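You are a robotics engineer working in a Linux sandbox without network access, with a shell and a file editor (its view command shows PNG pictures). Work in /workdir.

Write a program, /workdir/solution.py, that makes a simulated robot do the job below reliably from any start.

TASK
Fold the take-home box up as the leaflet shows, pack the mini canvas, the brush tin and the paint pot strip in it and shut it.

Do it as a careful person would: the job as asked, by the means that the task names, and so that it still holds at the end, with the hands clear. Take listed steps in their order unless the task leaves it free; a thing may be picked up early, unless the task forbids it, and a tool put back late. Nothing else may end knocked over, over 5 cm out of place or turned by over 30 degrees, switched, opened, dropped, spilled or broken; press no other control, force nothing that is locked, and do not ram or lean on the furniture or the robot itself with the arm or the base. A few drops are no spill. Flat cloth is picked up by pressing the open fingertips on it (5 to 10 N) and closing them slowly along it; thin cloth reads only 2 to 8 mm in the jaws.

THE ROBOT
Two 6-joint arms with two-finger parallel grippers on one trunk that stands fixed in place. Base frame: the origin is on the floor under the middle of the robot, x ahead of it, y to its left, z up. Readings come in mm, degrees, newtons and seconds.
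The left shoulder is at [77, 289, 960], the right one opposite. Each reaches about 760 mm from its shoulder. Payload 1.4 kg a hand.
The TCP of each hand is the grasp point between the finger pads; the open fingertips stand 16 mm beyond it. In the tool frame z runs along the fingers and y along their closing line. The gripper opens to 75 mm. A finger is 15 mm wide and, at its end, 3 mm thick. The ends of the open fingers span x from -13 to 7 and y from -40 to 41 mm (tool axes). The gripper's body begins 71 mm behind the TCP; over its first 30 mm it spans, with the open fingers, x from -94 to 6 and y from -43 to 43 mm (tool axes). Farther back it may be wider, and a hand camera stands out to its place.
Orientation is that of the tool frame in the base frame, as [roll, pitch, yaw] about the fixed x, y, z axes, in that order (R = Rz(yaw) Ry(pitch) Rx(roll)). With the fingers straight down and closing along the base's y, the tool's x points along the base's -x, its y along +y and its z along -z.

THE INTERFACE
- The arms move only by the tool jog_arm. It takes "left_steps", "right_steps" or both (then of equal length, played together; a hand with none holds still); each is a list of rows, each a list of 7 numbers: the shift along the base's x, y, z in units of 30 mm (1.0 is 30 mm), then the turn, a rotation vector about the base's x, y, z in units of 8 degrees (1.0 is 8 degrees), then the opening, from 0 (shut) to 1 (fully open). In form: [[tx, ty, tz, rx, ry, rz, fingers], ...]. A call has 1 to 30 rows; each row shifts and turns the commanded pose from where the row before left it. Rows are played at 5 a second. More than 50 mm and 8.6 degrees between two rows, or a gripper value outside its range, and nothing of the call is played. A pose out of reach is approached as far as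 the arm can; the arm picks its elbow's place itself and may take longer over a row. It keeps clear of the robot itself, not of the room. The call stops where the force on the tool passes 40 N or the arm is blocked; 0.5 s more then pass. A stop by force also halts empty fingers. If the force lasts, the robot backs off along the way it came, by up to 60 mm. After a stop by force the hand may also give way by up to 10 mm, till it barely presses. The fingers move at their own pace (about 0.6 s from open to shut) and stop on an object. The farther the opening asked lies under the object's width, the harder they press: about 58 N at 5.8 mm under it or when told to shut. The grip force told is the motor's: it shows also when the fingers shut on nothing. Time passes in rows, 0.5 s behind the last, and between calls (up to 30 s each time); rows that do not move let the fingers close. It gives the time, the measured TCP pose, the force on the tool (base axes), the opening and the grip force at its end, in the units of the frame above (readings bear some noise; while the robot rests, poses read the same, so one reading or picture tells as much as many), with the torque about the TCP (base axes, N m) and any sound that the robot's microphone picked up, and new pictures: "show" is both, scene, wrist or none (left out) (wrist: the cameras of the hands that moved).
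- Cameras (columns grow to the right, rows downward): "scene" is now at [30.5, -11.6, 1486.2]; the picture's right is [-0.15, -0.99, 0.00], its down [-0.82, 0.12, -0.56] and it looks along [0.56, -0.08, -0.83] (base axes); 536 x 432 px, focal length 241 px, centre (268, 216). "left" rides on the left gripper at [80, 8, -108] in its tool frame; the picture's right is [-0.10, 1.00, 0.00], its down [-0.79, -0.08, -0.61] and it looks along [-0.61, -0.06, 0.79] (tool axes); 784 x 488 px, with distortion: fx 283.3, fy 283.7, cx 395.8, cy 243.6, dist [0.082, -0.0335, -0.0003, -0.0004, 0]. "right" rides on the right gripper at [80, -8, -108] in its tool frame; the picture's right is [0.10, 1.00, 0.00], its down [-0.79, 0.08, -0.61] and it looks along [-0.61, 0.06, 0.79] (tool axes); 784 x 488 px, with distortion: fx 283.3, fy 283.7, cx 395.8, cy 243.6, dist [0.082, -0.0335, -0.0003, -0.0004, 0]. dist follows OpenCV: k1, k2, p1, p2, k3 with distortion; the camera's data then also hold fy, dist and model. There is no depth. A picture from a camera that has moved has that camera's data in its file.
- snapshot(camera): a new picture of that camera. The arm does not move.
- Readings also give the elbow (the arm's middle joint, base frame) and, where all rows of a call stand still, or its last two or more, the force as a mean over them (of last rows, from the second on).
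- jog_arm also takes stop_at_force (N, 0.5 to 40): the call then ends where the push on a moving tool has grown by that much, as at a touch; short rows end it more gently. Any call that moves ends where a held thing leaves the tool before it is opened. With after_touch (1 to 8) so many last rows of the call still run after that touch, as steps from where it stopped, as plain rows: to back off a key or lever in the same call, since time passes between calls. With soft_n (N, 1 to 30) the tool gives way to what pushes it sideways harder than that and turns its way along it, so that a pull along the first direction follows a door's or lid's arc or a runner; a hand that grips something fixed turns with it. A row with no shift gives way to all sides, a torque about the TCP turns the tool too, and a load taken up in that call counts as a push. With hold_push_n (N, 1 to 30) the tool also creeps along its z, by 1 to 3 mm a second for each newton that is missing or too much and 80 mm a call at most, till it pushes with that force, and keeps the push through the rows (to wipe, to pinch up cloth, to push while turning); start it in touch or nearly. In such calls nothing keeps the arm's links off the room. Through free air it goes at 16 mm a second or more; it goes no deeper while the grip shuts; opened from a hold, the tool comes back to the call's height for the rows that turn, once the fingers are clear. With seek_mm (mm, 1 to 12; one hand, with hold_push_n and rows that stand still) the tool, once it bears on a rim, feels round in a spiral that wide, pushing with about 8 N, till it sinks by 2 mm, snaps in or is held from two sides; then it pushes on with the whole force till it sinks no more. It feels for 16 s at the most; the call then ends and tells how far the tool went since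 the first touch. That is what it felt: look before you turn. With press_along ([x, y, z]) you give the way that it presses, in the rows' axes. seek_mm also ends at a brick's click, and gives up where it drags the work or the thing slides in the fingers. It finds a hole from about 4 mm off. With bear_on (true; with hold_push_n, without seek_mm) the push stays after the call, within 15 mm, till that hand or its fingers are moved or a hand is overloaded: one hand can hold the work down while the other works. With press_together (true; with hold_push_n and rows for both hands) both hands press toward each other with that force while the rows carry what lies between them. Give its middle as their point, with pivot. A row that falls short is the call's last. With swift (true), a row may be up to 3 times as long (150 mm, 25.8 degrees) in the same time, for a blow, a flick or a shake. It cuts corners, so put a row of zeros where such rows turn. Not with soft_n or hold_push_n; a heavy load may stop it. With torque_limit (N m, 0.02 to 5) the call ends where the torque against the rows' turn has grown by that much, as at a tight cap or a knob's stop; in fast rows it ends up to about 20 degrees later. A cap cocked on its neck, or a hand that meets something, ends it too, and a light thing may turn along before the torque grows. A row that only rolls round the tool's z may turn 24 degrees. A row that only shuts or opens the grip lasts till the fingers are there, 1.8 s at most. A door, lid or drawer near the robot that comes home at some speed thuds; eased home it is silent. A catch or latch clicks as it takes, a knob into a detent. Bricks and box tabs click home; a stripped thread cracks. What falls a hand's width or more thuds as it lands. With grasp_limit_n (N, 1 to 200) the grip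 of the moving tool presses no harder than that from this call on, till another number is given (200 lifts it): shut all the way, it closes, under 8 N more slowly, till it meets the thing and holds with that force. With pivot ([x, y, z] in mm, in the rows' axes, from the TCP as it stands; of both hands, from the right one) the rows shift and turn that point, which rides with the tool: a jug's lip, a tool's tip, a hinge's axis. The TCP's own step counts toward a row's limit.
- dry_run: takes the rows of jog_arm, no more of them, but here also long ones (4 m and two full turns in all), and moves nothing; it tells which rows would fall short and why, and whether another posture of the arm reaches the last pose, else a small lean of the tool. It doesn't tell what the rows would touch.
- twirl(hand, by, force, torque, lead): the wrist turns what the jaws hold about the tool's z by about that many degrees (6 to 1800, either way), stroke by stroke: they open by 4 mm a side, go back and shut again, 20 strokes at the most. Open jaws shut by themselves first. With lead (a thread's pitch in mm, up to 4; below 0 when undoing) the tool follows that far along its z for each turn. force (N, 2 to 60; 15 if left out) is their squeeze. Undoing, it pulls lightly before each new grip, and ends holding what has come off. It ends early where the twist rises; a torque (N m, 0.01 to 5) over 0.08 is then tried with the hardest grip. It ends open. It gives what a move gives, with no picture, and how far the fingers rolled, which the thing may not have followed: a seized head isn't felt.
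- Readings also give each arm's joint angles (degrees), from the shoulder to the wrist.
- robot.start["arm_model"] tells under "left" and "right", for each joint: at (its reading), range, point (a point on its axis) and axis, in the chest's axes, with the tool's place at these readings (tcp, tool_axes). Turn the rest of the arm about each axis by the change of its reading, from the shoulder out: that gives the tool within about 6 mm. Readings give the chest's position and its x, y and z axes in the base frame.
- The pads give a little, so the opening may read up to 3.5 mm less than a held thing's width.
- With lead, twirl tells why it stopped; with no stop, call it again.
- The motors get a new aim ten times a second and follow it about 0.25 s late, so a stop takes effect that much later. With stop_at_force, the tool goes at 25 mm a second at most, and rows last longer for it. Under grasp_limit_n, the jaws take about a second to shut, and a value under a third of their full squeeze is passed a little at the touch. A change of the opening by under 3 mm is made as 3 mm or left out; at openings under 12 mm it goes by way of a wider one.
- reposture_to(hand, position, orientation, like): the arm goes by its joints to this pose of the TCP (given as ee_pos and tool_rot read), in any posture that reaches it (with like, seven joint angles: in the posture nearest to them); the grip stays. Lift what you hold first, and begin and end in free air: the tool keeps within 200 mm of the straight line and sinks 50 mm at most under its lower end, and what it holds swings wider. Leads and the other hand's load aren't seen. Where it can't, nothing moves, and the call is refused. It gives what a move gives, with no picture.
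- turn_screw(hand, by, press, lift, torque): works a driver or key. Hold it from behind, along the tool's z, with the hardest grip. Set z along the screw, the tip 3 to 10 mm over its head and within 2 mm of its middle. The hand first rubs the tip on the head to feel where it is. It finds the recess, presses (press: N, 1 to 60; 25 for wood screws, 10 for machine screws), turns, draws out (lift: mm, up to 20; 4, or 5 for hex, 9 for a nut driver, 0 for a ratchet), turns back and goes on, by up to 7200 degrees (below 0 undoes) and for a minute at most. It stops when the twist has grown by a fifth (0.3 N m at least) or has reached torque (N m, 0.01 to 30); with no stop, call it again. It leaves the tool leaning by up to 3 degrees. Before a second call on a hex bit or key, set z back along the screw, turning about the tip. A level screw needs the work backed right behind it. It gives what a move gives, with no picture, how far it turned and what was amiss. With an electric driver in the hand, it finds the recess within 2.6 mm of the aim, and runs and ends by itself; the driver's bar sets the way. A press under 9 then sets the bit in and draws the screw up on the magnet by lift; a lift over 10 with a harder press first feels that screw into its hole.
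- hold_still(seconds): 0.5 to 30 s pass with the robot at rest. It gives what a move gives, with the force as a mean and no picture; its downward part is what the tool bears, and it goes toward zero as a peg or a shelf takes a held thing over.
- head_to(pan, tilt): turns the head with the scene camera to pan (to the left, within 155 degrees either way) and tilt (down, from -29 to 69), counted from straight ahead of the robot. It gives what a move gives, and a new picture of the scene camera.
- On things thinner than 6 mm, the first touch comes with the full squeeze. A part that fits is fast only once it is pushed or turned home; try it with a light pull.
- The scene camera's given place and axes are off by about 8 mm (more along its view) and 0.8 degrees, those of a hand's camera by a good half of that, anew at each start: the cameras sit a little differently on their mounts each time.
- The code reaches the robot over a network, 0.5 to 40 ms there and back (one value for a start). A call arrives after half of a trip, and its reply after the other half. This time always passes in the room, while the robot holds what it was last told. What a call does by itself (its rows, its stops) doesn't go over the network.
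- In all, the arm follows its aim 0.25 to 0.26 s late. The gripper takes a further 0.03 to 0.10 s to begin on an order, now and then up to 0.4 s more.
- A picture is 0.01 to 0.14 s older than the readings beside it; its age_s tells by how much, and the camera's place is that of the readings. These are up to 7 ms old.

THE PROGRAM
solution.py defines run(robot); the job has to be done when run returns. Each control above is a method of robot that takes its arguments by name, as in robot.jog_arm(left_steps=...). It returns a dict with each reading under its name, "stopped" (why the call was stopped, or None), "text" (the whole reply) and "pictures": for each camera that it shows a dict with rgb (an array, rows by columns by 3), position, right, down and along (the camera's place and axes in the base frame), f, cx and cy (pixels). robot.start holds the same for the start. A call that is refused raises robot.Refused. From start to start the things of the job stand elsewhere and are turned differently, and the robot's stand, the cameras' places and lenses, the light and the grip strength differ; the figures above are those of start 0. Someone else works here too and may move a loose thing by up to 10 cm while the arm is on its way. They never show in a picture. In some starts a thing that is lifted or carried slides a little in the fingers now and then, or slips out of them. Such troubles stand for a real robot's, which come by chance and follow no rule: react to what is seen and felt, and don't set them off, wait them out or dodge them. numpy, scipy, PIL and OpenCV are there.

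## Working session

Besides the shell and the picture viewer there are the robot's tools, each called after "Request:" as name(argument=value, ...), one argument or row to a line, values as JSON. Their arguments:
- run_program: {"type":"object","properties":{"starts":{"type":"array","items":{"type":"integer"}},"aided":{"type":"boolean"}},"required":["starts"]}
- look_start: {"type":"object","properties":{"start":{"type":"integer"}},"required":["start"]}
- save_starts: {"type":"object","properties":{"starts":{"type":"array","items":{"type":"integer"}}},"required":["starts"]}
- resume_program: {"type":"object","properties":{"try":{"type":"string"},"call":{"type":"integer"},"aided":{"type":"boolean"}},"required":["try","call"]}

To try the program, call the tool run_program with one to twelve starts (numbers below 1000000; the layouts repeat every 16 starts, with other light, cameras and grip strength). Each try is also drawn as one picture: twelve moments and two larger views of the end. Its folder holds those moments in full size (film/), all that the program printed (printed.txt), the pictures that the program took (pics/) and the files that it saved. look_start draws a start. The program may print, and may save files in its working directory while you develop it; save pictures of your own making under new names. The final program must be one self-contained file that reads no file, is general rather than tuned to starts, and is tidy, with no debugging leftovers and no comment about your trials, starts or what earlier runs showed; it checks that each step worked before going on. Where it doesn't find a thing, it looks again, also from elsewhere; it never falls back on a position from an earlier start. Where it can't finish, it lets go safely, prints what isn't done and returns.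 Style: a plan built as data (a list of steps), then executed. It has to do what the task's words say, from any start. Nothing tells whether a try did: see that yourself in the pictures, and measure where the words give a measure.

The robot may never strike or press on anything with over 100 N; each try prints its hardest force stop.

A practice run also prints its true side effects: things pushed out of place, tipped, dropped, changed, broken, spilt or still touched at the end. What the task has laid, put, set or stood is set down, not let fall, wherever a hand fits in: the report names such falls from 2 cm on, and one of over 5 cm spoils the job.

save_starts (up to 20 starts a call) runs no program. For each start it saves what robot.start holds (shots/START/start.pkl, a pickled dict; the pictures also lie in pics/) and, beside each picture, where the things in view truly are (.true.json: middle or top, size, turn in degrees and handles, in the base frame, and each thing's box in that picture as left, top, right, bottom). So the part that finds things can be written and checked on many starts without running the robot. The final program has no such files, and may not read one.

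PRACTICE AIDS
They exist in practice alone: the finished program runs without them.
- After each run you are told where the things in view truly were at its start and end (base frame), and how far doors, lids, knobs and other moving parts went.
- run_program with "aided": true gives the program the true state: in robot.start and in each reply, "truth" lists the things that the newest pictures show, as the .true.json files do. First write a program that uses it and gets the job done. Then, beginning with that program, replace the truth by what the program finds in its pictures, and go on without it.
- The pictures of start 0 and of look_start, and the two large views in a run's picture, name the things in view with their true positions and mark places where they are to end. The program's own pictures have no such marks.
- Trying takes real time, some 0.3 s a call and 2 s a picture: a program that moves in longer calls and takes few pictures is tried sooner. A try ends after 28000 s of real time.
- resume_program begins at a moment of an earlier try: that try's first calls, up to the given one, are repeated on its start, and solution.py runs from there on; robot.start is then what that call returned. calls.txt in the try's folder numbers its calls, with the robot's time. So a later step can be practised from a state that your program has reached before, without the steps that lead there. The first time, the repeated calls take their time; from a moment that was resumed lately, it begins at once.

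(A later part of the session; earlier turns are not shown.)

```bash
cd /workdir/src; cat job2.py
```

```text
def overbend(rest):
    """How far a crease has to be bent so that it springs back to this angle."""
    return 22 + (rest - 6) / 0.61

def springback(angle):
    """The angle to which a crease springs back from this one."""
    return 0.61 * (angle - 22) + 6

class Folder(Handler):
    """Folds the blank into an open tub."""

    def roller(self, name, along, side):
        """Waypoints for a hand with one fingertip on the card, d inside a crease, tilted about that tip."""
        out = np.array([*FLAPS[name][1], 0.0])
        axis = np.cross(out, Z)
        hinge = np.array([*FLAPS[name][0], CARD]) + along * np.abs(axis)

        def at(d, tilt, gap, opening, press, twist=0.0, pull=0.0, raised=0.0):
            inner = hinge - d * out + (2.5 * max(sin(tilt), 0) + raised) * Z
            Q = rot(axis, tilt)
            return self.pose(inner + Q @ out * gap / 2, Q @ tool(-Z, side * axis), opening, [(inner, -press * Z - pull * out)], axis * twist)
        return at

    def bring(self, name):
        """Lays the box where the right hand can work on a panel."""
        self.free_hands()
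        self.park('left')
        self.place(*self.panel_place(name))

    def most_tilt(self, at, d, tilts):
        """The first of these tilts that the right arm can reach, and the room that its joints keep then."""
        for tilt in tilts:
            slack = self.rig.arm['right'].slack([at(d, -5, 60, 60, 0), at(d, tilt, 50, 50, 0), at(d, tilt, 15, 15, 0)])
            if slack > 3:
                break
        return tilt, slack

    def stance(self, name, d, tilts):
        """Where along a panel the right hand works best, and how far it can tilt there."""
        options = []
        for along, side in product(FLAPS[name][3], (1, -1)):
            at = self.roller(name, along, side)
            tilt, slack = self.most_tilt(at, d, tilts)
            reach = np.linalg.norm((at(d, 0, 60, 60, 0)[0] - self.rig.arm['right'].kin.point[0])[:2])
            options.append((tilt + min(slack, 10) - max(0, 275 - reach, (reach - 440) / 3) - abs(along) / 30, tilt, along, side))
        _, tilt, along, side = max(options)
        self.tell(f'stroke {name} from {self.box.angle[name]:.0f}: {tilt} {along} {side} score {_ - tilt:.0f}')
        return self.roller(name, along, side), tilt

    def untilt(self, at, d, tilt, gap, wide):
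        """Opens the fingers and stands the hand upright again, with the inner fingertip still on the card."""
        for _ in range(3):
            gaps = np.interp(np.arange(8), [0, 3], [min(gap + 6, wide), wide])
            if self.rig.move({'right': [at(d, t, g, g, 8) for t, g in zip(np.linspace(tilt, 0, 8), gaps)]}, speed=10, grasp_limit_n=200):
                return
            tilt, gap = 90 - np.degrees(np.arcsin(-self.here('right')[1][2, 2])), wide
        raise Trouble('the hand is stuck on the card')

    def pinch(self, name, at, tilt, bias):
        """Pinches a flat panel between its edge and its crease and tips it up; tells whether it came."""
        h, w, arm = 'right', FLAPS[name][2], self.rig.arm['right']
        renew = VARIANT(self)  # DEV

        def astride(gap, opening, press):
            return at((gap - w) / 2, bias, gap, opening, press, -press * gap / 2)

        def tipped(t):
            return at(-3, t, w - 4, w - 8.5 - 3.2 * renew * (t > 10), np.interp(t, [18, 45], [PRESS, 11]), np.clip(40 + 18 * t, -150, 400), 1)

        self.rig.move({h: [astride(w + 16, w + 16, 0), astride(w + 16, None, 10), astride(w + 4, w + 3, 10), astride(w + 4, None, PRESS)]}, speed=6, grasp_limit_n=35)
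        self.rig.move({h: [at(-4, bias, w - 4, w - 5, PRESS, -PRESS * (w - 4) / 2)] * 3 + [at(-4, bias, w - 4, None, PRESS, -170)] * 2})
        self.tell(f'landed {bias} v{renew} w{arm.gap - w:.1f}', h)
        way = [at(-4, bias, w - 4, w - 8.5, PRESS, -150)] + [tipped(t) for t in np.arange(-2, 26, 3)]
        came = self.rig.move({h: way}, speed=6, grasp_limit_n=18) and arm.squeeze > 5
        self.tell(f'tipped {came} w{arm.gap - w:.1f}', h, peek=True)
        if came:
            self.rig.move({h: [tipped(t) for t in np.linspace(28, tilt, 9)]}, speed=8)
            self.tell(f'top w{arm.gap - w:.1f}', h, peek=True)
            self.rig.wait(2)
        self.untilt(at, 0, tilt if came else 25, w, w + 10)
        return came

    def ratchet(self, name, at, tilt, rest, aim):
        """With one fingertip in the crease, the other finger takes the raised edge along; gives the angle that it reached."""
        h, w, arm = 'right', FLAPS[name][2], self.rig.arm['right']

        def gap_at(off):
            return w * cos(min(off, 90)) + 2.5

        gap = gap_at(min(rest, aim - tilt))
        self.rig.move({h: [at(2, 0, arm.opening, None, 11)] + [at(1, 0, gap, max(0, gap - 6), 13)] * 5}, speed=8, grasp_limit_n=14)
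        gap = min(arm.gap, gap + 6)
        self.tell(f'caught {rest:.0f}', h)
        went = self.rig.move({h: [at(1, t, gap, None, 12, min(400, 40 + 14 * t)) for t in np.linspace(4, tilt, 14)]}, speed=10)
        self.tell('tilted', h, peek=True)
        while went and arm.gap > gap_at(aim - tilt) + 2:
            gap = arm.gap
            less = max(gap_at(aim - tilt), gap - 7)
            went = self.rig.move({h: [at(1, tilt, less, max(0, less - 2), 12, 400)] * 3}, speed=8, grasp_limit_n=24) and arm.gap < gap - 2
        reached = tilt - 2 + np.degrees(np.arccos(np.clip((arm.gap - 2.5) / w, 0, 1)))
        self.rig.wait(2.5)
        self.tell(f'reached {reached:.0f}', h, peek=True)
        self.untilt(at, 1, tilt, arm.gap, w + 10)
        return reached

    def roll(self, name, at, start, aim):
        """One fingertip holds the card down well inside the crease while the other finger rolls the raised panel over."""
        h, w, arm = 'right', FLAPS[name][2], self.rig.arm['right']
        d = min(w - 5, 64 - w * cos(start))
        tilt, _ = self.most_tilt(at, d, (44, 40, 35, 30, 25, 20))
        height = min(w * sin(start), w * sin(66) - d * sin(tilt))

        def rolled(phi):
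            off = np.degrees(np.arcsin((height + d * sin(phi)) / w))
            return phi + off, min(75, w * cos(off) + d * cos(phi) + 1.4 * sin(off))

        gap = rolled(0)[1]
        way = [at(d, 0, 75, 75, 0, raised=5), at(d, 0, 75, 75, 0), at(d, 0, 75, 75, PRESS)] + [at(d, 0, gap, gap - 4, PRESS, 0, 2.5)] * 5
        for phi in np.linspace(4, tilt, 13):
            angle, gap = rolled(phi)
            way.append(at(d, phi, gap, gap - 3, PRESS, np.clip(60 + 15 * (angle - start), 0, 280), 5))
        went = self.rig.move({h: way}, speed=8, grasp_limit_n=9) and angle - tilt > 45
        self.tell(f'rolled {tilt} d{d:.0f} to {angle:.0f} g{gap:.0f}', h, peek=True)
        over = min(aim - tilt - 90, np.degrees(np.arcsin(max(0, d * cos(tilt) - 4) / w)))
        last = d * cos(tilt) - w * sin(over) + 1.4 if over < 0 else (1.4 + d * cos(tilt + over) - 3.3 * sin(tilt + over)) / cos(over)
        while went and arm.gap > last:
            gap = arm.gap
            less = max(last, gap - 5)
            went = self.rig.move({h: [at(d, tilt, less, max(0, less - 3), PRESS, 280, 5 * min(1, less / 25))] * 3}, speed=8) and arm.gap < gap - 2
        self.rig.wait(2.5)
        self.tell(f'closed g{last:.0f}', h, peek=True)
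        self.untilt(at, d, tilt, arm.gap, 75)
        self.rig.move({h: [at(d, 0, 75, 75, 0, raised=8)]}, speed=8, settle=1)

    def crease(self, name, rest):
        """The right hand bends a side, a wing or the flap up against the table, stroke by stroke."""
        self.bring(name)
        h, wide, angle = 'right', FLAPS[name][2] + 16, self.box.angle[name]
        at, tilt = self.stance(name, 0, (56, 50, 44, 40, 35, 30))
        self.approach(h, at(8 if angle < 13 else 4, -5, wide, wide, 0), wide, gap=5)
        for bias in (-5, -7, -3, -5) if angle < 13 else ():
            if self.pinch(name, at, tilt, bias):
                angle = springback(tilt + 4)
                break
            self.rig.move({h: [at(8, -5, wide, wide, 0, raised=8)]}, speed=8, settle=1)
            self.glance(h)
        for _ in range(4):
            if not 13 <= angle < min(rest, springback(tilt + 88) if tilt >= 50 else rest) - 6:
                break
            if tilt >= 50:
                angle = springback(self.ratchet(name, at, tilt, angle, min(overbend(rest), tilt + 90)))
            else:
                self.roll(name, at, angle, overbend(rest))
                angle = self.glance(h, **{name: (angle - 5, 95)})
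        self.rig.move({h: [self.here(h)]}, speed=8)
        self.lift_off(h)
        self.box.angle[name] = angle
        self.look(h, **{name: (0, min(angle + 22, 97))})

    def fold_over(self, name, rest):
        """One fingertip holds the lid down while the other turns a standing wing over till it lies almost flat on it."""
        self.bring(name)
        h, start = 'right', self.box.angle[name]
        d = min(52, 66 - FLAPS[name][2] * cos(start))
        at, tilt = self.stance(name, d, (39, 35, 31, 27, 23))
        r = d * sin(tilt) + 2

        def over(angle):
            x, z = d + r * cos(angle) + 1.4 * sin(angle), r * sin(angle) - 1.4 * cos(angle) - 2.5
            gap, push = min(75, np.hypot(x, z)), np.interp(angle, [start - 15, 140], [0, 330 / r])
            return at(d, np.degrees(np.arctan2(z, x)), gap, gap - 1.5, 17, push * (d * cos(angle) + r), 3 * sin(angle))

        self.approach(h, at(d, 0, 75, 75, 0), 75, gap=5)
        self.rig.move({h: [at(d, 0, 75, 75, 0), at(d, 0, 75, 75, 17), at(d, 10, 75, 75, 17)]}, speed=6, grasp_limit_n=200)
        for angles in np.split(np.linspace(min(start, 80) - 15, overbend(rest), 15), 3):
            self.rig.move({h: [over(a) for a in np.repeat(angles, 2)]}, speed=6)
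            self.tell(f'over {angles[-1]:.0f}', h, peek=True)
        self.rig.wait(3.5)
        self.untilt(at, d, 16, self.rig.arm[h].gap, 75)
        self.rig.move({h: [at(d - 5, 0, 75, 75, 0, raised=4)]}, speed=8)
        self.lift_off(h)
        self.box.angle[name] = rest - 3
        self.look(h, **{name: (min(start, 80) - 5, 104)})

    def turn_panel(self, at, start, aim, rest, torque, opening):
        """The right hand grips a standing panel and bends it; at(angle, opening, torque) gives its waypoints. Tells whether it held."""
        h = 'right'
        self.approach(h, at(start), opening, clear=72, gap=0)
        self.rig.move({h: [at(start, g) for g in CLOSING]}, grasp_limit_n=200)
        self.tell('grip', h)
        went = self.holds(h, CARD) and self.rig.move({h: [at(a, 0, torque * min(1, (a - start) / 21)) for a in np.linspace(start, aim, 20)]}, speed=10, settle=1)
        if went:
            self.tell('top', h)
            self.rig.wait(3)
            self.rig.move({h: [at(a) for a in np.linspace(aim, rest, 6)]}, speed=15)
        self.let_go(h, 26)
        return went

    def hold(self, h, at, tilt, press):
        """Presses the flat card down with the shut fingers, leaning away from the other hand."""
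        tip, toward = np.array([*at, CARD + 1]), 1 if h == 'left' else -1
        R = self.easiest(h, lambda R: [self.pose(tip, R)], [rot(Y, k) @ tool(lean(t, (0, toward)), X) for t in (tilt, tilt + 10) for k in (0, 10, 20, 30)])
        self.approach(h, self.pose(tip, R), 0, clear=80)
        self.rig.move({h: [self.pose(tip, R), self.pose(tip, R, None, [(tip, -press * Z)])]}, speed=5)
        self.tell('hold', h)

    def steady(self, x):
        """The left hand grips a side wall of the tub near the front and holds the tub down by it."""
        h, tip = 'left', np.array([x, -60, 40.0])
        R = self.easiest(h, lambda R: [self.pose(tip, R)], [rot(Y, k) @ tool(lean(44, (0, 1)), -Y) for k in (0, 6, 12)])
        self.approach(h, self.pose(tip, R), 44, clear=72, gap=0)
        self.rig.move({h: [self.pose(tip, R, g) for g in CLOSING if g < 44]}, grasp_limit_n=20)
        self.rig.move({h: [self.pose(tip, R, None, [(tip, -8 * Z)])]}, grasp_limit_n=20)
        self.tell('steady', h)

    def secure(self, x):
        """Has the left hand hold the box, on the side that x tells."""
        formed = self.box.angle['front'] > 70
        if 'left' not in self.busy or self.held != (x, formed):
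            self.free_hands()
            best, least = self.station(395, 372)
            self.place(best, self.box.place[1] if formed else WORK_Y - 1.4 * max(0, best - 410), least)
            self.park('right')
            if formed:
                self.steady(86.4 * x)
            else:
                self.hold('left', (55 * x, -188), 42, 18)
            self.held = (x, formed)

    def tuck(self, name, rest):
        """Grips an ear from above and turns it inward, far enough that it springs back to its place."""
        h, sx, sy, side = 'right', (1 if name[-1] == 'N' else -1), (1 if name[0] == 'b' else -1), 'side' + name[-1]
        self.secure(-sx if sy < 0 or self.box.angle['front'] > 70 else 1)
        start, aim = self.box.angle[name], overbend(rest) - 3

        def at(grip, angle, opening=0, torque=0):
            facing, tilt, ahead = grip
            Q, t = frames({side: 89, name: max(angle, ahead)})[name]
            tip = Q @ [sx * 117, sy * (128 + 10 * facing), CARD / 2] + t
            R = Q @ tool([-sx * cos(tilt), sy * sin(tilt), 0], facing * sy * Y)
            return self.pose(tip, R, opening, twist=torque * sx * sy * Z)

        grips = [(facing, tilt, ahead) for tilt in (0, -12, 12) for ahead in (0, 12, 24) for facing in (-1, 1)]
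        grip = self.easiest(h, lambda g: [at(g, a) for a in np.linspace(start, aim, 5)], grips)
        went = self.turn_panel(partial(at, grip), start, aim, rest, 170, 70)
        self.box.angle[name] = rest if went else start
        self.look(h, **{name: (rest - 30, rest + 20) if went else (-10, 120)})

    def prop(self):
        """The right hand lifts the blank by a side wall, so that the left fingers can go under the end of the front."""
        def at(side, facing, opening, raised=0):
            S = rot(X, -raised)
            tip = self.box.point(side, [FLAPS[side][1][0] * 116, 10, CARD / 2], **{side: 88})
            return self.pose(S @ (tip - 361 * Y) + 361 * Y, S @ tool(-Z, facing * Y), opening)

        grip = self.easiest('right', lambda g: [at(*g, 0)], list(product(('sideN', 'sideF'), (1, -1))))
        under = [self.pose([18, y, 14], tool(lean(58, (0, 1)), X)) for y in (-228, -183)]
        self.approach('left', under[0], 0, clear=50, gap=2)
        self.approach('right', at(*grip, 50), 50, clear=72, gap=0)
        self.rig.move({'right': [at(*grip, g) for g in CLOSING if g < 50]}, grasp_limit_n=200)
        if not (self.holds('right', CARD) and self.rig.move({'right': [at(*grip, 0, 3.5)]}, speed=8, settle=1)):
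            raise Trouble('the blank does not come up')
        self.tell('lifted', 'right')
        self.rig.move({'left': under[1:]}, speed=8, settle=1)
        self.tell('under', 'left')
        self.rig.move({'right': [at(*grip, 0, 2.5)]}, speed=8)
        self.let_go('right', 30)

    def bend_top(self):
        """Creases the wall top, with the front wall held flat."""
        h, R = 'left', tool(lean(58, (0, 1)), X)

        def lift(top):
            Q, t = frames({'top': top})['inner']
            flat = np.array([18, -186, 0.0])
            local = flat + finger_points(0) @ R.T @ Q
            tip = Q @ (flat - local[inside(PANELS['inner'][3], local), 2].max() * Z) + t
            return self.pose(np.maximum(tip, [-999, -999, 12]), R, 0)

        self.free_hands()
        self.park(h)
        self.place(*self.front_place())
        self.prop()
        self.look('right', front=(0, 0))
        self.hold('right', (22, -124), 14, 18)
        self.rig.follow(h, [lift(a) for a in np.linspace(28, 88, 7)], 10, tries=2)
        self.tell('up', h)
        self.rig.wait(3)
        self.rig.move({h: [lift(a) for a in (70, 50, 30)]}, speed=15)
        self.let_go('right', 0)
        self.box.angle.update(front=0, inner=1)
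        self.look('right', top=(0, 90))

    def raise_front(self):
        """The left fingers push the front wall upright while the right hand holds the bottom down."""
        h, R = 'left', tool(lean(58, (0, 1)), X)

        def lift(front, out):
            return self.pose(np.maximum(self.box.point('front', [18, -91.6 - out, -4], front=front), [-99, -999, 9]), R, 0)

        self.hold('right', (18, 20), 22, 22)
        if h not in self.busy:
            self.approach(h, lift(0, 100), 0, clear=90, gap=4)
        path = ((0, 68), (4, 62), (9, 58), (15, 54), (24, 50), (34, 48), (45, 46), (56, 45), (67, 45), (77, 45), (84, 45), (90, 45))
        self.rig.follow(h, [lift(*point) for point in path], 10, tries=2)
        self.tell('up', h)

    def curl(self):
        """With one finger outside the upright front wall, the other rolls the wall top and the inner wall over the ears; tells whether they went."""
        h, rest, upright = 'left', self.box.angle['top'] + self.box.angle['inner'], tool(-Z, X)

        def span(curl, opened=1.0, push=0, inward=0):
            top = min(curl, 92)
            upper = self.box.point('inner', [18, -187, -1], front=90, top=top, inner=curl - top)
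            lower = self.box.point('front', [18, -126, -1], front=90)
            lower[2] = min(lower[2], upper[2] - np.interp(curl, [105, 135], [10, 0]))
            Q, gap = rot(X, min(np.degrees(np.arctan2(*(upper - lower)[:0:-1])), 58)), opened * np.linalg.norm(upper - lower)
            brace = np.r_[lower[:2], np.interp(curl, [115, 135], [32, 48])]
            return self.pose(lower + gap / 2 * Q @ Y, Q @ upright, gap, [(upper, push * np.array([0, cos(curl), -sin(curl)])), (brace, (inward - push * cos(curl)) * Y)])

        self.rig.move({h: [span(rest, s, 0, 8) for s in (0.2, 0.4, 0.6, 0.8, 1, 1, 1)]}, speed=8)
        self.tell('open', h, peek=True)
        for curl, push, inward in ((60, 3, 7), (75, 6, 5), (90, 9, 4), (100, 11, 4), (110, 12, 4), (120, 12, 4), (130, 11, 4), (145, 10, 3), (160, 8, 3)):
            if curl > rest:
                self.rig.follow(h, [span(curl, 1, push * min(1, 0.3 + (curl - rest) / 40), inward)], 5, within=4, tries=2)
                self.tell(f'curl {curl} x={self.rig.arm[h].extra @ self.box.R}', h, peek=True)
        lag = self.rig.follow(h, [self.pose([18, -81, 18], upright, 26, [(np.array([18, -81, 40]), 2 * Y - 3 * Z)])], 9, within=4, tries=3)
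        self.tell('low', h, peek=True)
        return abs(lag[2]) < 14

    def astride(self, y, z, opening, press=0):
        """The left fingers on either side of the front wall."""
        tip = np.array([18, y, z])
        return self.pose(tip, tool(-Z, X), opening, [(tip, -press * Z)])

    def iron(self):
        """Squeezes the double wall at its foot and strokes it downward, which drives the tabs into their slots."""
        h, at = 'left', self.astride
        self.rig.move({h: [at(-83, 20, 22)] * 3}, speed=6, settle=1, grasp_limit_n=30)
        for y, gap in ((-85, 18), (-87, 13), (-88, 0), (-88, 0)):
            self.rig.move({h: [at(y, 20, gap)] * 4})
        self.tell('shut', h, peek=True)
        if not self.fast():
            self.rig.move({h: [at(-88, 24, 14)] * 4}, grasp_limit_n=11)
            self.rig.move({h: [at(-88, 24, 0)] * 6})
            self.rig.move({h: [at(-88, 12, 0, press) for press in (8, 14, 19) for _ in range(4)]}, speed=4)
            self.tell('ironed', h, peek=True)

    def press_top(self):
        """While the left fingers squeeze the double wall, the right ones press on its top."""
        h, tip = 'right', np.array([48, -88, 57.0])
        R = self.easiest(h, lambda R: [self.pose(tip, R)], [tool(lean(58, (0, -1)), k * X) for k in (1, -1)])
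        self.rig.move({'left': [self.astride(-88, 12, 0, 10)] * 3}, grasp_limit_n=20)
        self.rig.move({h: [self.here(h)]}, speed=8)
        self.approach(h, self.pose(tip + 35 * Y + 12 * Z, R), 0, clear=70, gap=0, check=False)
        self.rig.move({h: [self.pose(tip + 8 * Z, R)]}, speed=8, settle=1)
        for press in (0, 10, 18):
            if not self.fast():
                self.rig.move({h: [self.pose(tip, R, None, [(tip, -press * (Z + 0.25 * Y))])] * 4}, speed=5)
                self.tell(f'press {press}', h, peek=True)
        self.rig.move({h: [self.pose(tip, R), self.pose(tip + 35 * Y + 15 * Z, R)]}, speed=8)
        self.lift_off(h)

    def hooked(self):
        return self.box.angle['front'] > 78 and self.box.angle['top'] + self.box.angle['inner'] > 160

    def close_front(self):
        """Raises the front wall, rolls it over the ears and clicks its tabs home."""
        if 'left' not in self.busy:
            self.place(*self.front_place())
        if self.hooked():
            self.park('right')
            self.approach('left', self.astride(-86, 45, 34), 34, clear=75, gap=0)
            rolled = True
        else:
            self.raise_front()
            self.ck('u')  # DEV
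            rolled = self.curl()
        if rolled:
            self.iron()
            if not self.fast():
                self.press_top()
        self.let_go('left', 34)
        self.free_hands()
        self.park('left')
        self.box.angle.update(front=88, top=48, inner=130, sideN=86, sideF=86, fearN=89, fearF=89)
        self.look('right', **{} if self.fast() else dict(front=(0, 98), inner=(0, 135)))
```

```bash
cd /workdir/src; cat job1.py
```

```text
def sin(deg):
    return np.sin(np.radians(deg))

def cos(deg):
    return np.cos(np.radians(deg))

def lean(deg, toward):
    """The fingers' direction when they are tilted from straight down so as to point that way."""
    return sin(deg) * unit([*toward, 0]) - cos(deg) * Z

def waypoint(tip, R, opening=None, pushes=(), twist=(0, 0, 0)):
    """A waypoint from the place between the fingertips and the (point, force) pairs that the hand is to exert."""
    p = np.array(tip, float) - R @ TIP
    force = sum((np.array(f, float) for _, f in pushes), np.zeros(3))
    moment = sum((np.cross(at - p, f) for at, f in pushes), np.array(twist, float))
    return p, R, opening, np.r_[force, moment]

class Worker:
    """Keeps track of the box and brings the hands to it."""

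    def __init__(self, rig):
        self.rig = rig
        self.box = None
        self.busy, self.held = set(), None
        self.head_error = np.zeros(6)
        self.items, self.views = {}, {}
        self.near = self.back = self.end = None

    def pose(self, *args, **more):
        """A waypoint given in the box's frame."""
        p, R, opening, wrench = waypoint(*args, **more)
        Q = self.box.R
        return self.box.t + Q @ p, Q @ R, opening, np.r_[Q @ wrench[:3], Q @ wrench[3:]]

    def here(self, h):
        arm = self.rig.arm[h]
        return arm.true(arm.goal, 0 * arm.goal)

    def easiest(self, h, plan, choices):
        """The first of the choices whose waypoints the arm reaches with room to spare."""
        slacks = []
        for choice in choices:
            way = plan(choice)
            p, R = way[0][:2]
            slacks.append(self.rig.arm[h].slack([(np.r_[p[:2], max(p[2], TABLE + 95)], R)] + way[::max(1, len(way) // 4)] + way[-1:]))
            if slacks[-1] > 6:
                break
        if max(slacks) < 3: print('   tight', h, np.argmax(slacks), round(max(slacks)))  # DEV
        return choices[int(np.argmax(slacks))]

    def rise(self, *hands, height=110):
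        """Lifts hands straight up; one that is stretched out too far for that goes the rest of the way by its shoulder."""
        for h in hands:
            arm, (p, R) = self.rig.arm[h], self.here(h)
            if p[2] < TABLE + height + 10:
                ups = [(np.r_[p[:2], z], Q) for z in np.linspace(TABLE + height + 16, p[2], 4)[:3] for Q in (R, tool(-Z, R[:, 0]))]
                up = next((up for up in ups if arm.slack([between((p, R), up, s) for s in (0.25, 0.5, 0.75, 1)], arm.goal) > 2), None)
                if up is not None:
                    self.rig.move({h: [up]})
                path = [arm.goal]
                while arm.true(path[-1])[0][2] < TABLE + height + 10:
                    path.append(path[-1] - [0, 2.5, 0, 0, 0, 0])
                if path[1:]:
                    self.rig.play({h: [(q, arm.opening, np.zeros(6)) for q in path[1:]]})

    def send(self, goals, within=25):
        """Takes hands up from the work and through the air to these poses."""
        goals = {h: g for h, g in goals.items() if np.linalg.norm(self.here(h)[0] - g[0]) > within}
        if goals:
            self.rise(*goals, height=max(110, self.box_height() + 15))
            self.rig.swing(goals)
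            self.busy -= set(goals)

    def box_height(self):
        return 0 if self.box is None else max(self.box.point(n, [0, y, 0])[2] for n, y in (('flap', 361), ('flap', 316), ('inner', -203), ('top', -148)))

    def park(self, *hands):
        self.send({h: (np.array([290.0, 400 if h == 'left' else -440, 930]), DOWN, 75) for h in hands})

    def watch(self, *hands):
        goals = {}
        for h in hands:
            x, y = self.box.place[:2]
            p = np.array([min(x - 80, 380), max(y + 230, 40), 960] if h == 'left' else [min(x - 50, 410), y - 70, 975])
            p[2] = max(p[2], TABLE + self.box_height() + 50)
            turns = [tool(lean(k, (0, -1) if h == 'left' else (1, 1)), -X) for k in (0, 8, 16, 24)]
            goals[h] = (p, self.easiest(h, lambda R: [(p, R)], turns), 75)
        self.send(goals)

    def leaning(self, h, at):
        """Fingers down, but pointing outward as far as the distance from the arm's base asks."""
        out = at[:2] - self.rig.arm[h].kin.point[0][:2]
        return tool(lean(np.interp(np.linalg.norm(out), [180, 270, 410, 670], [-25, 0, 0, 45]), out), [*-out, 0])

    def view(self, name, doubt=None):
        cam = self.rig.picture(name)
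        if name == 'scene':
            cam.nudge(self.head_error)
            for arm in self.rig.arm.values():
                arm.hide(cam)
        doubt = doubt or ((0.02, 0.2) if name == 'scene' else (1.2, 4.0) if name in self.busy else (0.8, 3.0))
        self.views[name] = View(cam, np.array([450, -100, TABLE]) if self.box is None else self.box.t, doubt)
        return self.views[name]

    def track(self, views, loose, span):
        """Fits the box to some pictures; loose gives the ranges of the hinges that may have moved."""
        box, loose = Box(*self.box.place, self.box.angle), dict(loose)
        known = ~on_panels([n for name in loose for n in carried(name)])
        box.place += search_place(box, views, known, span, span / 3.5)
        fit = Fit(box, views)
        fit.refine((6, 4), known)
        for chain in (('front', 'inner'), ('back', 'lid')):
            if set(chain) <= set(loose):
                box.angle.update(search_angles(box, views, {name: loose[name] for name in chain}, 7.5))
                loose.update({name: (box.angle[name] - 10, box.angle[name] + 10) for name in chain})
        for name in HINGES:
            if name in loose:
                fit.loosen(name, *loose[name])
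        fit.refine((4, 3))
        for name in HINGES:
            if name not in ('top', 'back') and name not in self.fast() and fit.unexplained(name):
                self.tell(f'unexplained {name} {box.angle[name]:.0f}')
                fit.loosen(name, max(-10, box.angle[name] - 25), min(102, box.angle[name] + 20))
                fit.refine((3,))
        fit.refine((2,))
        box.angle.update(self.fast())
        return fit

    def fast(self):
        """The hinges that the tabs hold, once these have clicked."""
        return dict.fromkeys(('front', 'top', 'inner', 'sideN', 'sideF', 'fearN', 'fearF'), 89.5) if self.rig.clicks >= 2 else {}

    def look(self, *hands, **loose):
        """Finds the box afresh with the head's camera and the hands'; a free hand looks from where it is and from above."""
        self.box.angle.update(self.fast())
        close = [self.view(h) for h in hands if loose and h not in self.busy and self.rig.arm[h].tip()[2] < TABLE + 125]
        for attempt in range(3):
            self.watch(*[h for h in hands if h not in self.busy])
            views = [self.view(name) for name in (*hands, 'scene')] + close
            for span in (30, 120):
                fit = self.track(deepcopy(views), loose, span)
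                if fit.hits.sum() > 70 and np.average(fit.share, weights=fit.hits / (fit.share + 0.01) + 1) > 0.6 - 0.05 * attempt:
                    self.box = fit.box
                    for k, h in enumerate(hands):
                        if fit.share[k] > 0.6 and h not in self.busy:
                            self.rig.arm[h].learn(fit.views[k].cam, fit.camera_spread(k))
                    self.tell('look', fit=fit)
                    return
                self.tell(f'poor {span}', fit=fit)
            hands, close, loose = HANDS, [], {**self.bent_ones(), **loose}
        raise Trouble('the box is not to be seen')

    def glance(self, h, **loose):
        """Takes in a slide of the box with a hand staying where it is; gives the angle of the hinge that may have moved."""
        fit = self.track([self.view(h, (0.5, 1.0)), self.view('scene', (0.1, 2.0))], loose, 30)
        self.tell('glance', fit=fit)
        if fit.hits[0] < 30 or fit.share[0] < 0.5:
            raise Trouble('the box is not where it was')
        self.box.place = fit.box.place
        self.box.angle.update({name: fit.box.angle[name] for name in loose})
        return next((fit.box.angle[name] for name in loose), None)

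    def bent_ones(self):
        return {name: (a - 25, min(a + 20, 135 if name == 'inner' else 102)) for name, a in self.box.angle.items() if a > 8 and name != 'top' and name not in self.fast()}

    def register(self, h, view, rough=False):
        """Learns where a hand truly is from its picture of the box; tells whether the picture showed the box as expected."""
        box = Box(*self.box.place, self.box.angle)
        if rough:
            *shift, turn = search_place(box, [view], True, 60, 12)
            arm = view.cam.pivot - box.t
            view.cam.nudge(np.r_[0, 0, -turn, rot(Z, -turn) @ (arm - [*shift, 0]) - arm])
        fit = Fit(box, [view], (0.1, 0.1, 0.03))
        fit.refine((20, 14, 10, 6, 4, 3, 2) if rough else (8, 6, 4, 3, 2))
        good = fit.hits[0] > 20 and fit.share[0] > 0.55
        self.tell('aim' if good else 'poor aim', h=h, fit=fit)
        if good:
            self.rig.arm[h].learn(view.cam, fit.camera_spread(0))
        return good or fit.hits[0] < 20 * fit.share[0]

    def approach(self, h, goal, opening=75, clear=70, gap=8, check=True):
        """Brings a hand to rest just over a waypoint, after a look from on high that the box is still there."""
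        p, R = goal[:2]
        clear += max(0, max(-(part @ R[2]).min() for part in hand_parts(opening)) - 16)
        arm = self.rig.arm[h]
        here, inward = arm.true(), unit((arm.kin.point[0] - p) * [1, 1, 0])
        if np.linalg.norm(here[0] - p) > 60 or np.linalg.norm(rotvec(R @ here[1].T)) > 35:
            self.rise(h, height=clear)
            overs = [np.r_[p[:2], max(p[2] + gap, TABLE + clear + 16)] + k * inward for k in range(0, 30, 4)]
            self.rig.swing({h: (next((over for over in overs if arm.slack([(over, R)]) > 1), overs[0]), R, opening)})
        if check and not self.register(h, self.view(h, (1.0, 3.0))):
            self.confirm()
        self.busy.add(h)
        self.rig.go(h, p + gap * Z, R, opening, settle=3)

    def confirm(self):
        """Makes sure with the head's camera that nobody has moved the box."""
        fit = self.track([self.view('scene')], {}, 30)
        if fit.hits[0] > 30 and (fit.share[0] < 0.45 or np.linalg.norm(fit.box.t - self.box.t) > 7):
            raise Trouble('the box has moved')

    def holds(self, h, width):
        """Whether the fingers have shut on something of about this width."""
        return max(0.8, 0.6 * width - 2) < self.rig.arm[h].gap < 1.15 * width + 4

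    def lift_off(self, h):
        self.rise(h, height=72)
        self.busy.discard(h)

    def let_go(self, h, opening=44, back=0):
        """Takes the push off a hand, opens it and lifts it clear."""
        p, R = self.here(h)
        opening = min(75, max(opening, self.rig.arm[h].opening))
        self.rig.move({h: [(p, R)] + [(p, R, opening)] * 4 + [(p - back * R[:, 2], R)]}, grasp_limit_n=200)
        self.lift_off(h)

    def free_hands(self):
        for h in sorted(self.busy, reverse=True):
            self.let_go(h, self.rig.arm[h].gap + 15 if self.rig.arm[h].gap > 0.8 else 0)

    def start_over(self):
        """Frees both hands after some trouble and looks how things stand."""
        self.free_hands()
        self.park('left')
        if self.box is not None:
            self.look('right', **self.bent_ones())

    def survey(self):
        """Finds the blank, the things to pack and the free part of the table."""
        self.park(*HANDS)
        view = self.view('scene', (0.5, 10.0))
        box = find_blank(view)
        if box is None:
            raise Trouble('the blank is not to be seen')
        fit = Fit(box, [view])
        fit.refine((12, 8, 5, 3, 3))
        if fit.share[0] < 0.7:
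            raise Trouble('the blank does not look flat')
        self.box, self.head_error = box, self.head_error + fit.moved[-6:]
        self.find_items(view, ITEMS)
        self.near, self.back, self.end = find_table(view, box, self.items)
        self.tell(f'table {self.near} {self.back} {self.end}', fit=fit)

    def find_items(self, view, names):
        for name in names:
            place = find_item(view, name)
            for p in ([330, 150, 990], [420, 300, 960], [330, 0, 990]):
                if place is None:
                    self.send({'left': (np.array(p, float), tool(lean(12, (1, -0.5)), -X), 75)})
                    place = find_item(self.view('left'), name)
            if place is None:
                raise Trouble(f'the {name} is not to be seen')
            self.items[name] = place

    def find_hands(self):
        """Gives each arm's model a first sighting of the blank."""
        self.watch(*HANDS)
        for h in HANDS:
            if not self.register(h, self.view(h, (4.0, 12.0)), rough=True) or not self.rig.arm[h].seen:
                raise Trouble(f'the {h} hand does not see the blank')

    def calibrate(self, h):
        """Looks at the flat blank from several postures, to learn the arm's errors and where its fingertips are."""
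        arm, pictures = self.rig.arm[h], []
        self.park('left' if h == 'right' else 'right')
        for at, tilt, roll in SIGHTINGS[h]:
            p = self.box.t + self.box.R @ at
            R = self.easiest(h, lambda R: [(p, R)], [rot(np.cross(self.leaning(h, p)[:, 0], -Z), -k) @ self.leaning(h, p) @ rot(Z, roll) for k in (tilt, 0, 10)])
            self.rise(h)
            self.rig.swing({h: (p, R, 75)})
            view = self.view(h, (2.5, 8.0))
            self.register(h, view, rough=len(pictures) < 2)
            pictures.append(view.cam.rgb)
        cam = self.rig.picture(h)
        cam.rgb = np.max(pictures, 0)
        mount = find_tips(cam, *arm.true(), arm.gap)
        self.tell(f'mount {mount} was {arm.mount_t}')
        if mount is not None and np.linalg.norm(mount - arm.mount_t) < 16:
            arm.mount_t = mount
            arm.refit()
            arm.refit()

    def shove(self, paths, opening, press, turning=True, check=True):
        """Presses fingertips on something flat and slides it; paths: hand -> points for its tips."""
        ways = {}
        for h, path in paths.items():
            farthest = max(path, key=lambda p: np.linalg.norm((p - self.rig.arm[h].kin.point[0])[:2]))
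            turns = [self.leaning(h, p if turning else farthest) for p in path]
            pulls = [0.45 * unit(b - a + 1e-6) - Z for a, b in zip(path, path[1:])]
            ways[h] = [waypoint(path[0], turns[0], None, [(path[0], -press * k * Z)]) for k in (0, 1)]
            ways[h] += [waypoint(p, R, None, [(p, press * f)]) for p, R, f in zip(path, turns, pulls[:1] + pulls)]
            self.approach(h, ways[h][0], opening, check=check)
        self.rig.move({h: way[:2] for h, way in ways.items()}, speed=5)
        self.rig.move({h: way[2:] for h, way in ways.items()}, speed=12)
        ends = {h: way[-1] for h, way in ways.items()}
        for _ in range(3):
            lags = {h: (paths[h][-1] - self.rig.arm[h].tip()) * [1, 1, 0] for h in paths}
            if max(np.linalg.norm(lag) for lag in lags.values()) < 5:
                break
            self.tell(f'lag {np.round(list(lags.values()))[:, :2].ravel()}')
            ends = {h: (p + np.clip(lags[h], -15, 15), *rest) for h, (p, *rest) in ends.items()}
            self.rig.move({h: [end] * 2 for h, end in ends.items()}, speed=8)
        self.rig.move({h: [waypoint(self.rig.arm[h].tip(), end[1])] for h, end in ends.items()}, speed=12)
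        self.rise(*paths, height=70)
        self.busy -= set(paths)

    def lies_at(self, x, y, least, spare=0):
        """Whether the box lies straight, and no farther off than x nor nearer than the least."""
        return least - spare < self.box.place[0] < x + 12 + spare and (np.abs(self.box.place[1:] - [y, WORK_YAW]) < [16 + spare, 7.5 + spare / 3]).all()

    def station(self, best=400, least=380, margin=100):
        """How far off the box is to lie (on the table, clear of what stands behind, else at the best x), and how near it may."""
        x = max(self.near + margin, min(best, self.back - 180))
        return x, min(x - 11, max(least, self.near + margin - 11))

    def front_place(self):
        """Where the box is to lie while its front is folded: the farther off, the more to the left."""
        x, least = self.station(385, 368, 62)
        return x, WORK_Y + 22 + 0.8 * max(0, x - 385), least

    def panel_place(self, name):
        """Where the box is to lie while a panel is creased, so that the right arm is neither cramped nor stretched out."""
        x, least = self.station(*STATIONS[name])
        if name.startswith('side'):
            return x, WORK_Y - 2.5 * max(0, self.station(*STATIONS['sideF'])[0] - 395), least
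        return x, min(self.front_place()[1], x - 600 if name == 'wingN' else 0), least

    def place(self, x, y, least):
        """Slides the box to a place: with both hands if it has to turn as well, else with the right alone."""
        for _ in range(4):
            if self.lies_at(x, y, least):
                return
            self.free_hands()
            self.park('left')
            start, goal = self.box.place, np.array([x, y, WORK_YAW])
            front = np.array([15, -150 if self.box.angle['front'] < 10 else -35, CARD])
            if abs(start[2] - WORK_YAW) >= 6 and np.linalg.norm((self.box.t + self.box.R @ front - self.rig.arm['left'].kin.point[0])[:2]) < 620:
                boxes = [Box(*p) for p in np.linspace(start, goal, int(max(np.abs(goal - start) / [10, 10, 2])) + 2)]
                self.shove({h: [b.t + b.R @ at for b in boxes] for h, at in (('right', [0, 160, CARD]), ('left', front))}, 0, 8)
                self.park('left')
            else:
                goal[2] = start[2]
                self.shove({'right': [b.t + b.R @ [0, 20, CARD] for b in (self.box, Box(*goal))]}, 75, 10, turning=False)
            self.box.place = goal
            self.look('right')
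        if not self.lies_at(x, y, least, 8):
            raise Trouble('the box does not slide to its place')

    def lay_straight(self):
        self.place(*self.panel_place('sideF'))
        fit = Fit(self.box, [self.view('scene', (0.3, 4.0))])
        fit.refine((4, 3, 2))
        self.head_error = self.head_error + fit.moved[-6:]

class Handler(Worker):
    """Moves the things that are to be packed."""

    def in_tub(self, place):
        return self.box.angle['front'] > 70 and np.abs((np.r_[place[:2], TABLE] - self.box.t) @ self.box.R).max() < 86

    def grasp(self, name, place, grip, opening=None, raised=0.0, press=0.0):
        """A waypoint with the fingers on either side of a thing."""
        skew, pitch, roll, flip = grip
        R = rot(Z, place[2] + skew + flip) @ rot(Y, pitch) @ rot(X, roll) @ DOWN
        height = CARD * self.in_tub(place) + 5.5 + 5 * abs(sin(pitch)) + ITEMS[name][1] / 2 * abs(sin(roll))
        tip = np.r_[place[:2], TABLE + height + raised] + (11 - height) * np.r_[R[:2, 2], 0]
        return waypoint(tip, R, opening, [(tip, -press * Z)])

    def span(self, name, place, grip):
        """How wide the fingers open for a grip."""
        return ITEMS[name][1] / cos(grip[0]) + 18 * abs(sin(grip[0])) / cos(grip[0]) + (10 if self.in_tub(place) else 22)

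    def can_grasp(self, h, name, place, grip):
        """Whether a hand reaches a thing so, without meeting the tub's walls."""
        way, opening = [self.grasp(name, place, grip, raised=z) for z in (70, 0)], self.span(name, place, grip)
        points = (np.vstack([finger_points(opening) + TIP, HAND_HULL]) @ way[1][1].T + way[1][0] - self.box.t) @ self.box.R
        walls = np.abs(points[points[:, 2] < 56, :2] - [0, 3]).max(1) - (87 if self.in_tub(place) else 97)
        clear = (walls < 0).all() if self.in_tub(place) else (walls > 0).all() or self.box.angle['front'] < 70
        return opening <= 75 and clear and self.rig.arm[h].slack(way) > 3

    def find_grip(self, h, name, goals):
        """A grip for a thing and the first of the goals that it can be carried to with that grip, or None."""
        start, fits = tuple(self.items[name]), cache(lambda place, grip: self.can_grasp(h, name, place, grip))
        for goal, grip in product(goals, GRIPS):
            if fits(start, grip) and fits(tuple(goal), (0, *grip[1:])):
                ends = self.grasp(name, start, grip, raised=68), self.grasp(name, goal, (0, *grip[1:]), raised=68)
                if self.rig.arm[h].slack([between(*ends, s) for s in np.linspace(0, 1, 7)]) > 2:
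                    return grip, goal
        return None

    def sight(self, h, name, place, grip):
        """Finds a thing with a hand's camera, near where it is thought to be, or else anywhere."""
        p, R = self.grasp(name, place, grip, raised=70)[:2]
        self.send({h: (p, R, 75)}, within=0)
        found = find_item(self.view(h), name, place, 45 if self.in_tub(place) else 130, CARD * self.in_tub(place))
        self.tell(f'sight {name} {None if found is None else found - place}')
        if found is None:
            self.park(*HANDS)
            self.find_items(self.view('scene'), [name])
        else:
            self.items[name] = found + [0, 0, 180 * np.round((place[2] - found[2]) / 180)]
        return found is not None and (np.abs(self.items[name] - place) < [20, 20, 10]).all()

    def carry(self, h, name, goals):
        """Picks a thing up and sets it down at the first of the goals that the hand can do; tells whether there was one."""
        for _ in range(4):
            found = self.find_grip(h, name, goals)
            if found is None:
                return False
            self.park(*set(HANDS) - {h})
            if any(self.in_tub(place) for place in (self.items[name], found[1])):
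                self.look(h)
            if self.sight(h, name, self.items[name], found[0]):
                break
        else:
            raise Trouble(f'the {name} is not where it seems')
        (grip, goal), start = found, self.items[name]
        held, opening, over = (0, *grip[1:]), self.span(name, start, grip), 68 if self.in_tub(goal) else 26
        self.tell(f'carry {h} {grip} to {np.round(goal)}', item=name)
        self.busy.add(h)
        self.rig.move({h: [self.grasp(name, start, grip, opening, z) for z in (60, 22)]}, settle=1)
        self.rig.move({h: [self.grasp(name, start, grip)]}, speed=8, settle=1)
        self.rig.move({h: [self.grasp(name, start, grip, 0)] * 10}, grasp_limit_n=25)
        self.tell('grip', h)
        way = [self.grasp(name, start, grip, raised=over), self.grasp(name, goal, held, raised=over)]
        went = self.holds(h, ITEMS[name][1]) and self.rig.move({h: way[:1]}, speed=12) and self.rig.move({h: way[1:]}, speed=20, settle=1)
        if went and self.holds(h, ITEMS[name][1]):
            self.rig.move({h: [self.grasp(name, goal, held, raised=6)]}, speed=10, settle=1)
            self.rig.move({h: [self.grasp(name, goal, held, press=2)] * 3}, speed=4)
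            self.tell('down', h)
            self.items[name] = np.array(goal, float)
        self.let_go(h, self.rig.arm[h].gap + 8)
        self.sight(h, name, self.items[name], held)
        self.tell('left it', item=name)
        return True

    def shift(self, name, wish, least_y, facing=None):
        """The left hand takes a thing to a free place near the wished one, if need be pointing it at something."""
        start, base = self.items[name], self.rig.arm['left'].kin.point[0][:2]
        yaw = start[2] if facing is None else np.degrees(np.arctan2(*(wish - facing)[::-1]))
        if not self.carry('left', name, self.free_spots(name, wish, least_y, yaw)):
            top = np.r_[start[:2], TABLE + ITEMS[name][2] + 2]
            self.shove({'left': [top, top + np.r_[80 * unit(base - start[:2]), 0]]}, 0, 6, check=False)
            self.park('left')
            self.find_items(self.view('scene'), [name])

    def free_spots(self, name, wish, least_y, yaw):
        """Places for a thing on the free part of the table and clear of the other things, the nearest to the wish first."""
        spots = np.mgrid[self.near + 40:self.back - 60:10, least_y:max(self.end - 40, least_y + 90):10].reshape(2, -1).T
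        reach = np.linalg.norm(spots - self.rig.arm['left'].kin.point[0][:2], axis=1)
        found = []
        for turn in (0, 25, -25, 50, -50, 90):
            corners = spots[:, None] + outline(name, (0, 0, yaw + turn))
            out = np.maximum([self.near + 22, least_y] - corners, corners - [self.back - 45, self.end - 22]).max((1, 2))
            tight = np.max([30 - apart(corners, outline(other, self.items[other])) for other in set(self.items) - {name}], 0)
            cost = np.linalg.norm(spots - wish, axis=1) + abs(turn) + 2 * np.maximum(0, abs(reach - 350) - 100) + 25 * np.maximum(0, np.maximum(out, tight))
            for _ in range(4):
                k = cost.argmin()
                found += [(cost[k], *spots[k], yaw + turn + flip) for flip in (0, 180)]
                cost[np.linalg.norm(spots - spots[k], axis=1) < 35] = np.inf
        found.sort()
        return [spot for cost, *spot in found if cost < found[0][0] + 200]

    def in_the_way(self):
        reach = {name: outline(name, place)[:, 1].min() for name, place in self.items.items()}
        return sorted((name for name in reach if reach[name] < self.front_place()[1] + 255), key=lambda name: -self.items[name][1])

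    def make_room(self):
        """Takes the things that lie where the front is to be folded farther to the left."""
        for name in self.in_the_way():
            self.shift(name, self.items[name][:2], self.front_place()[1] + 268)
```

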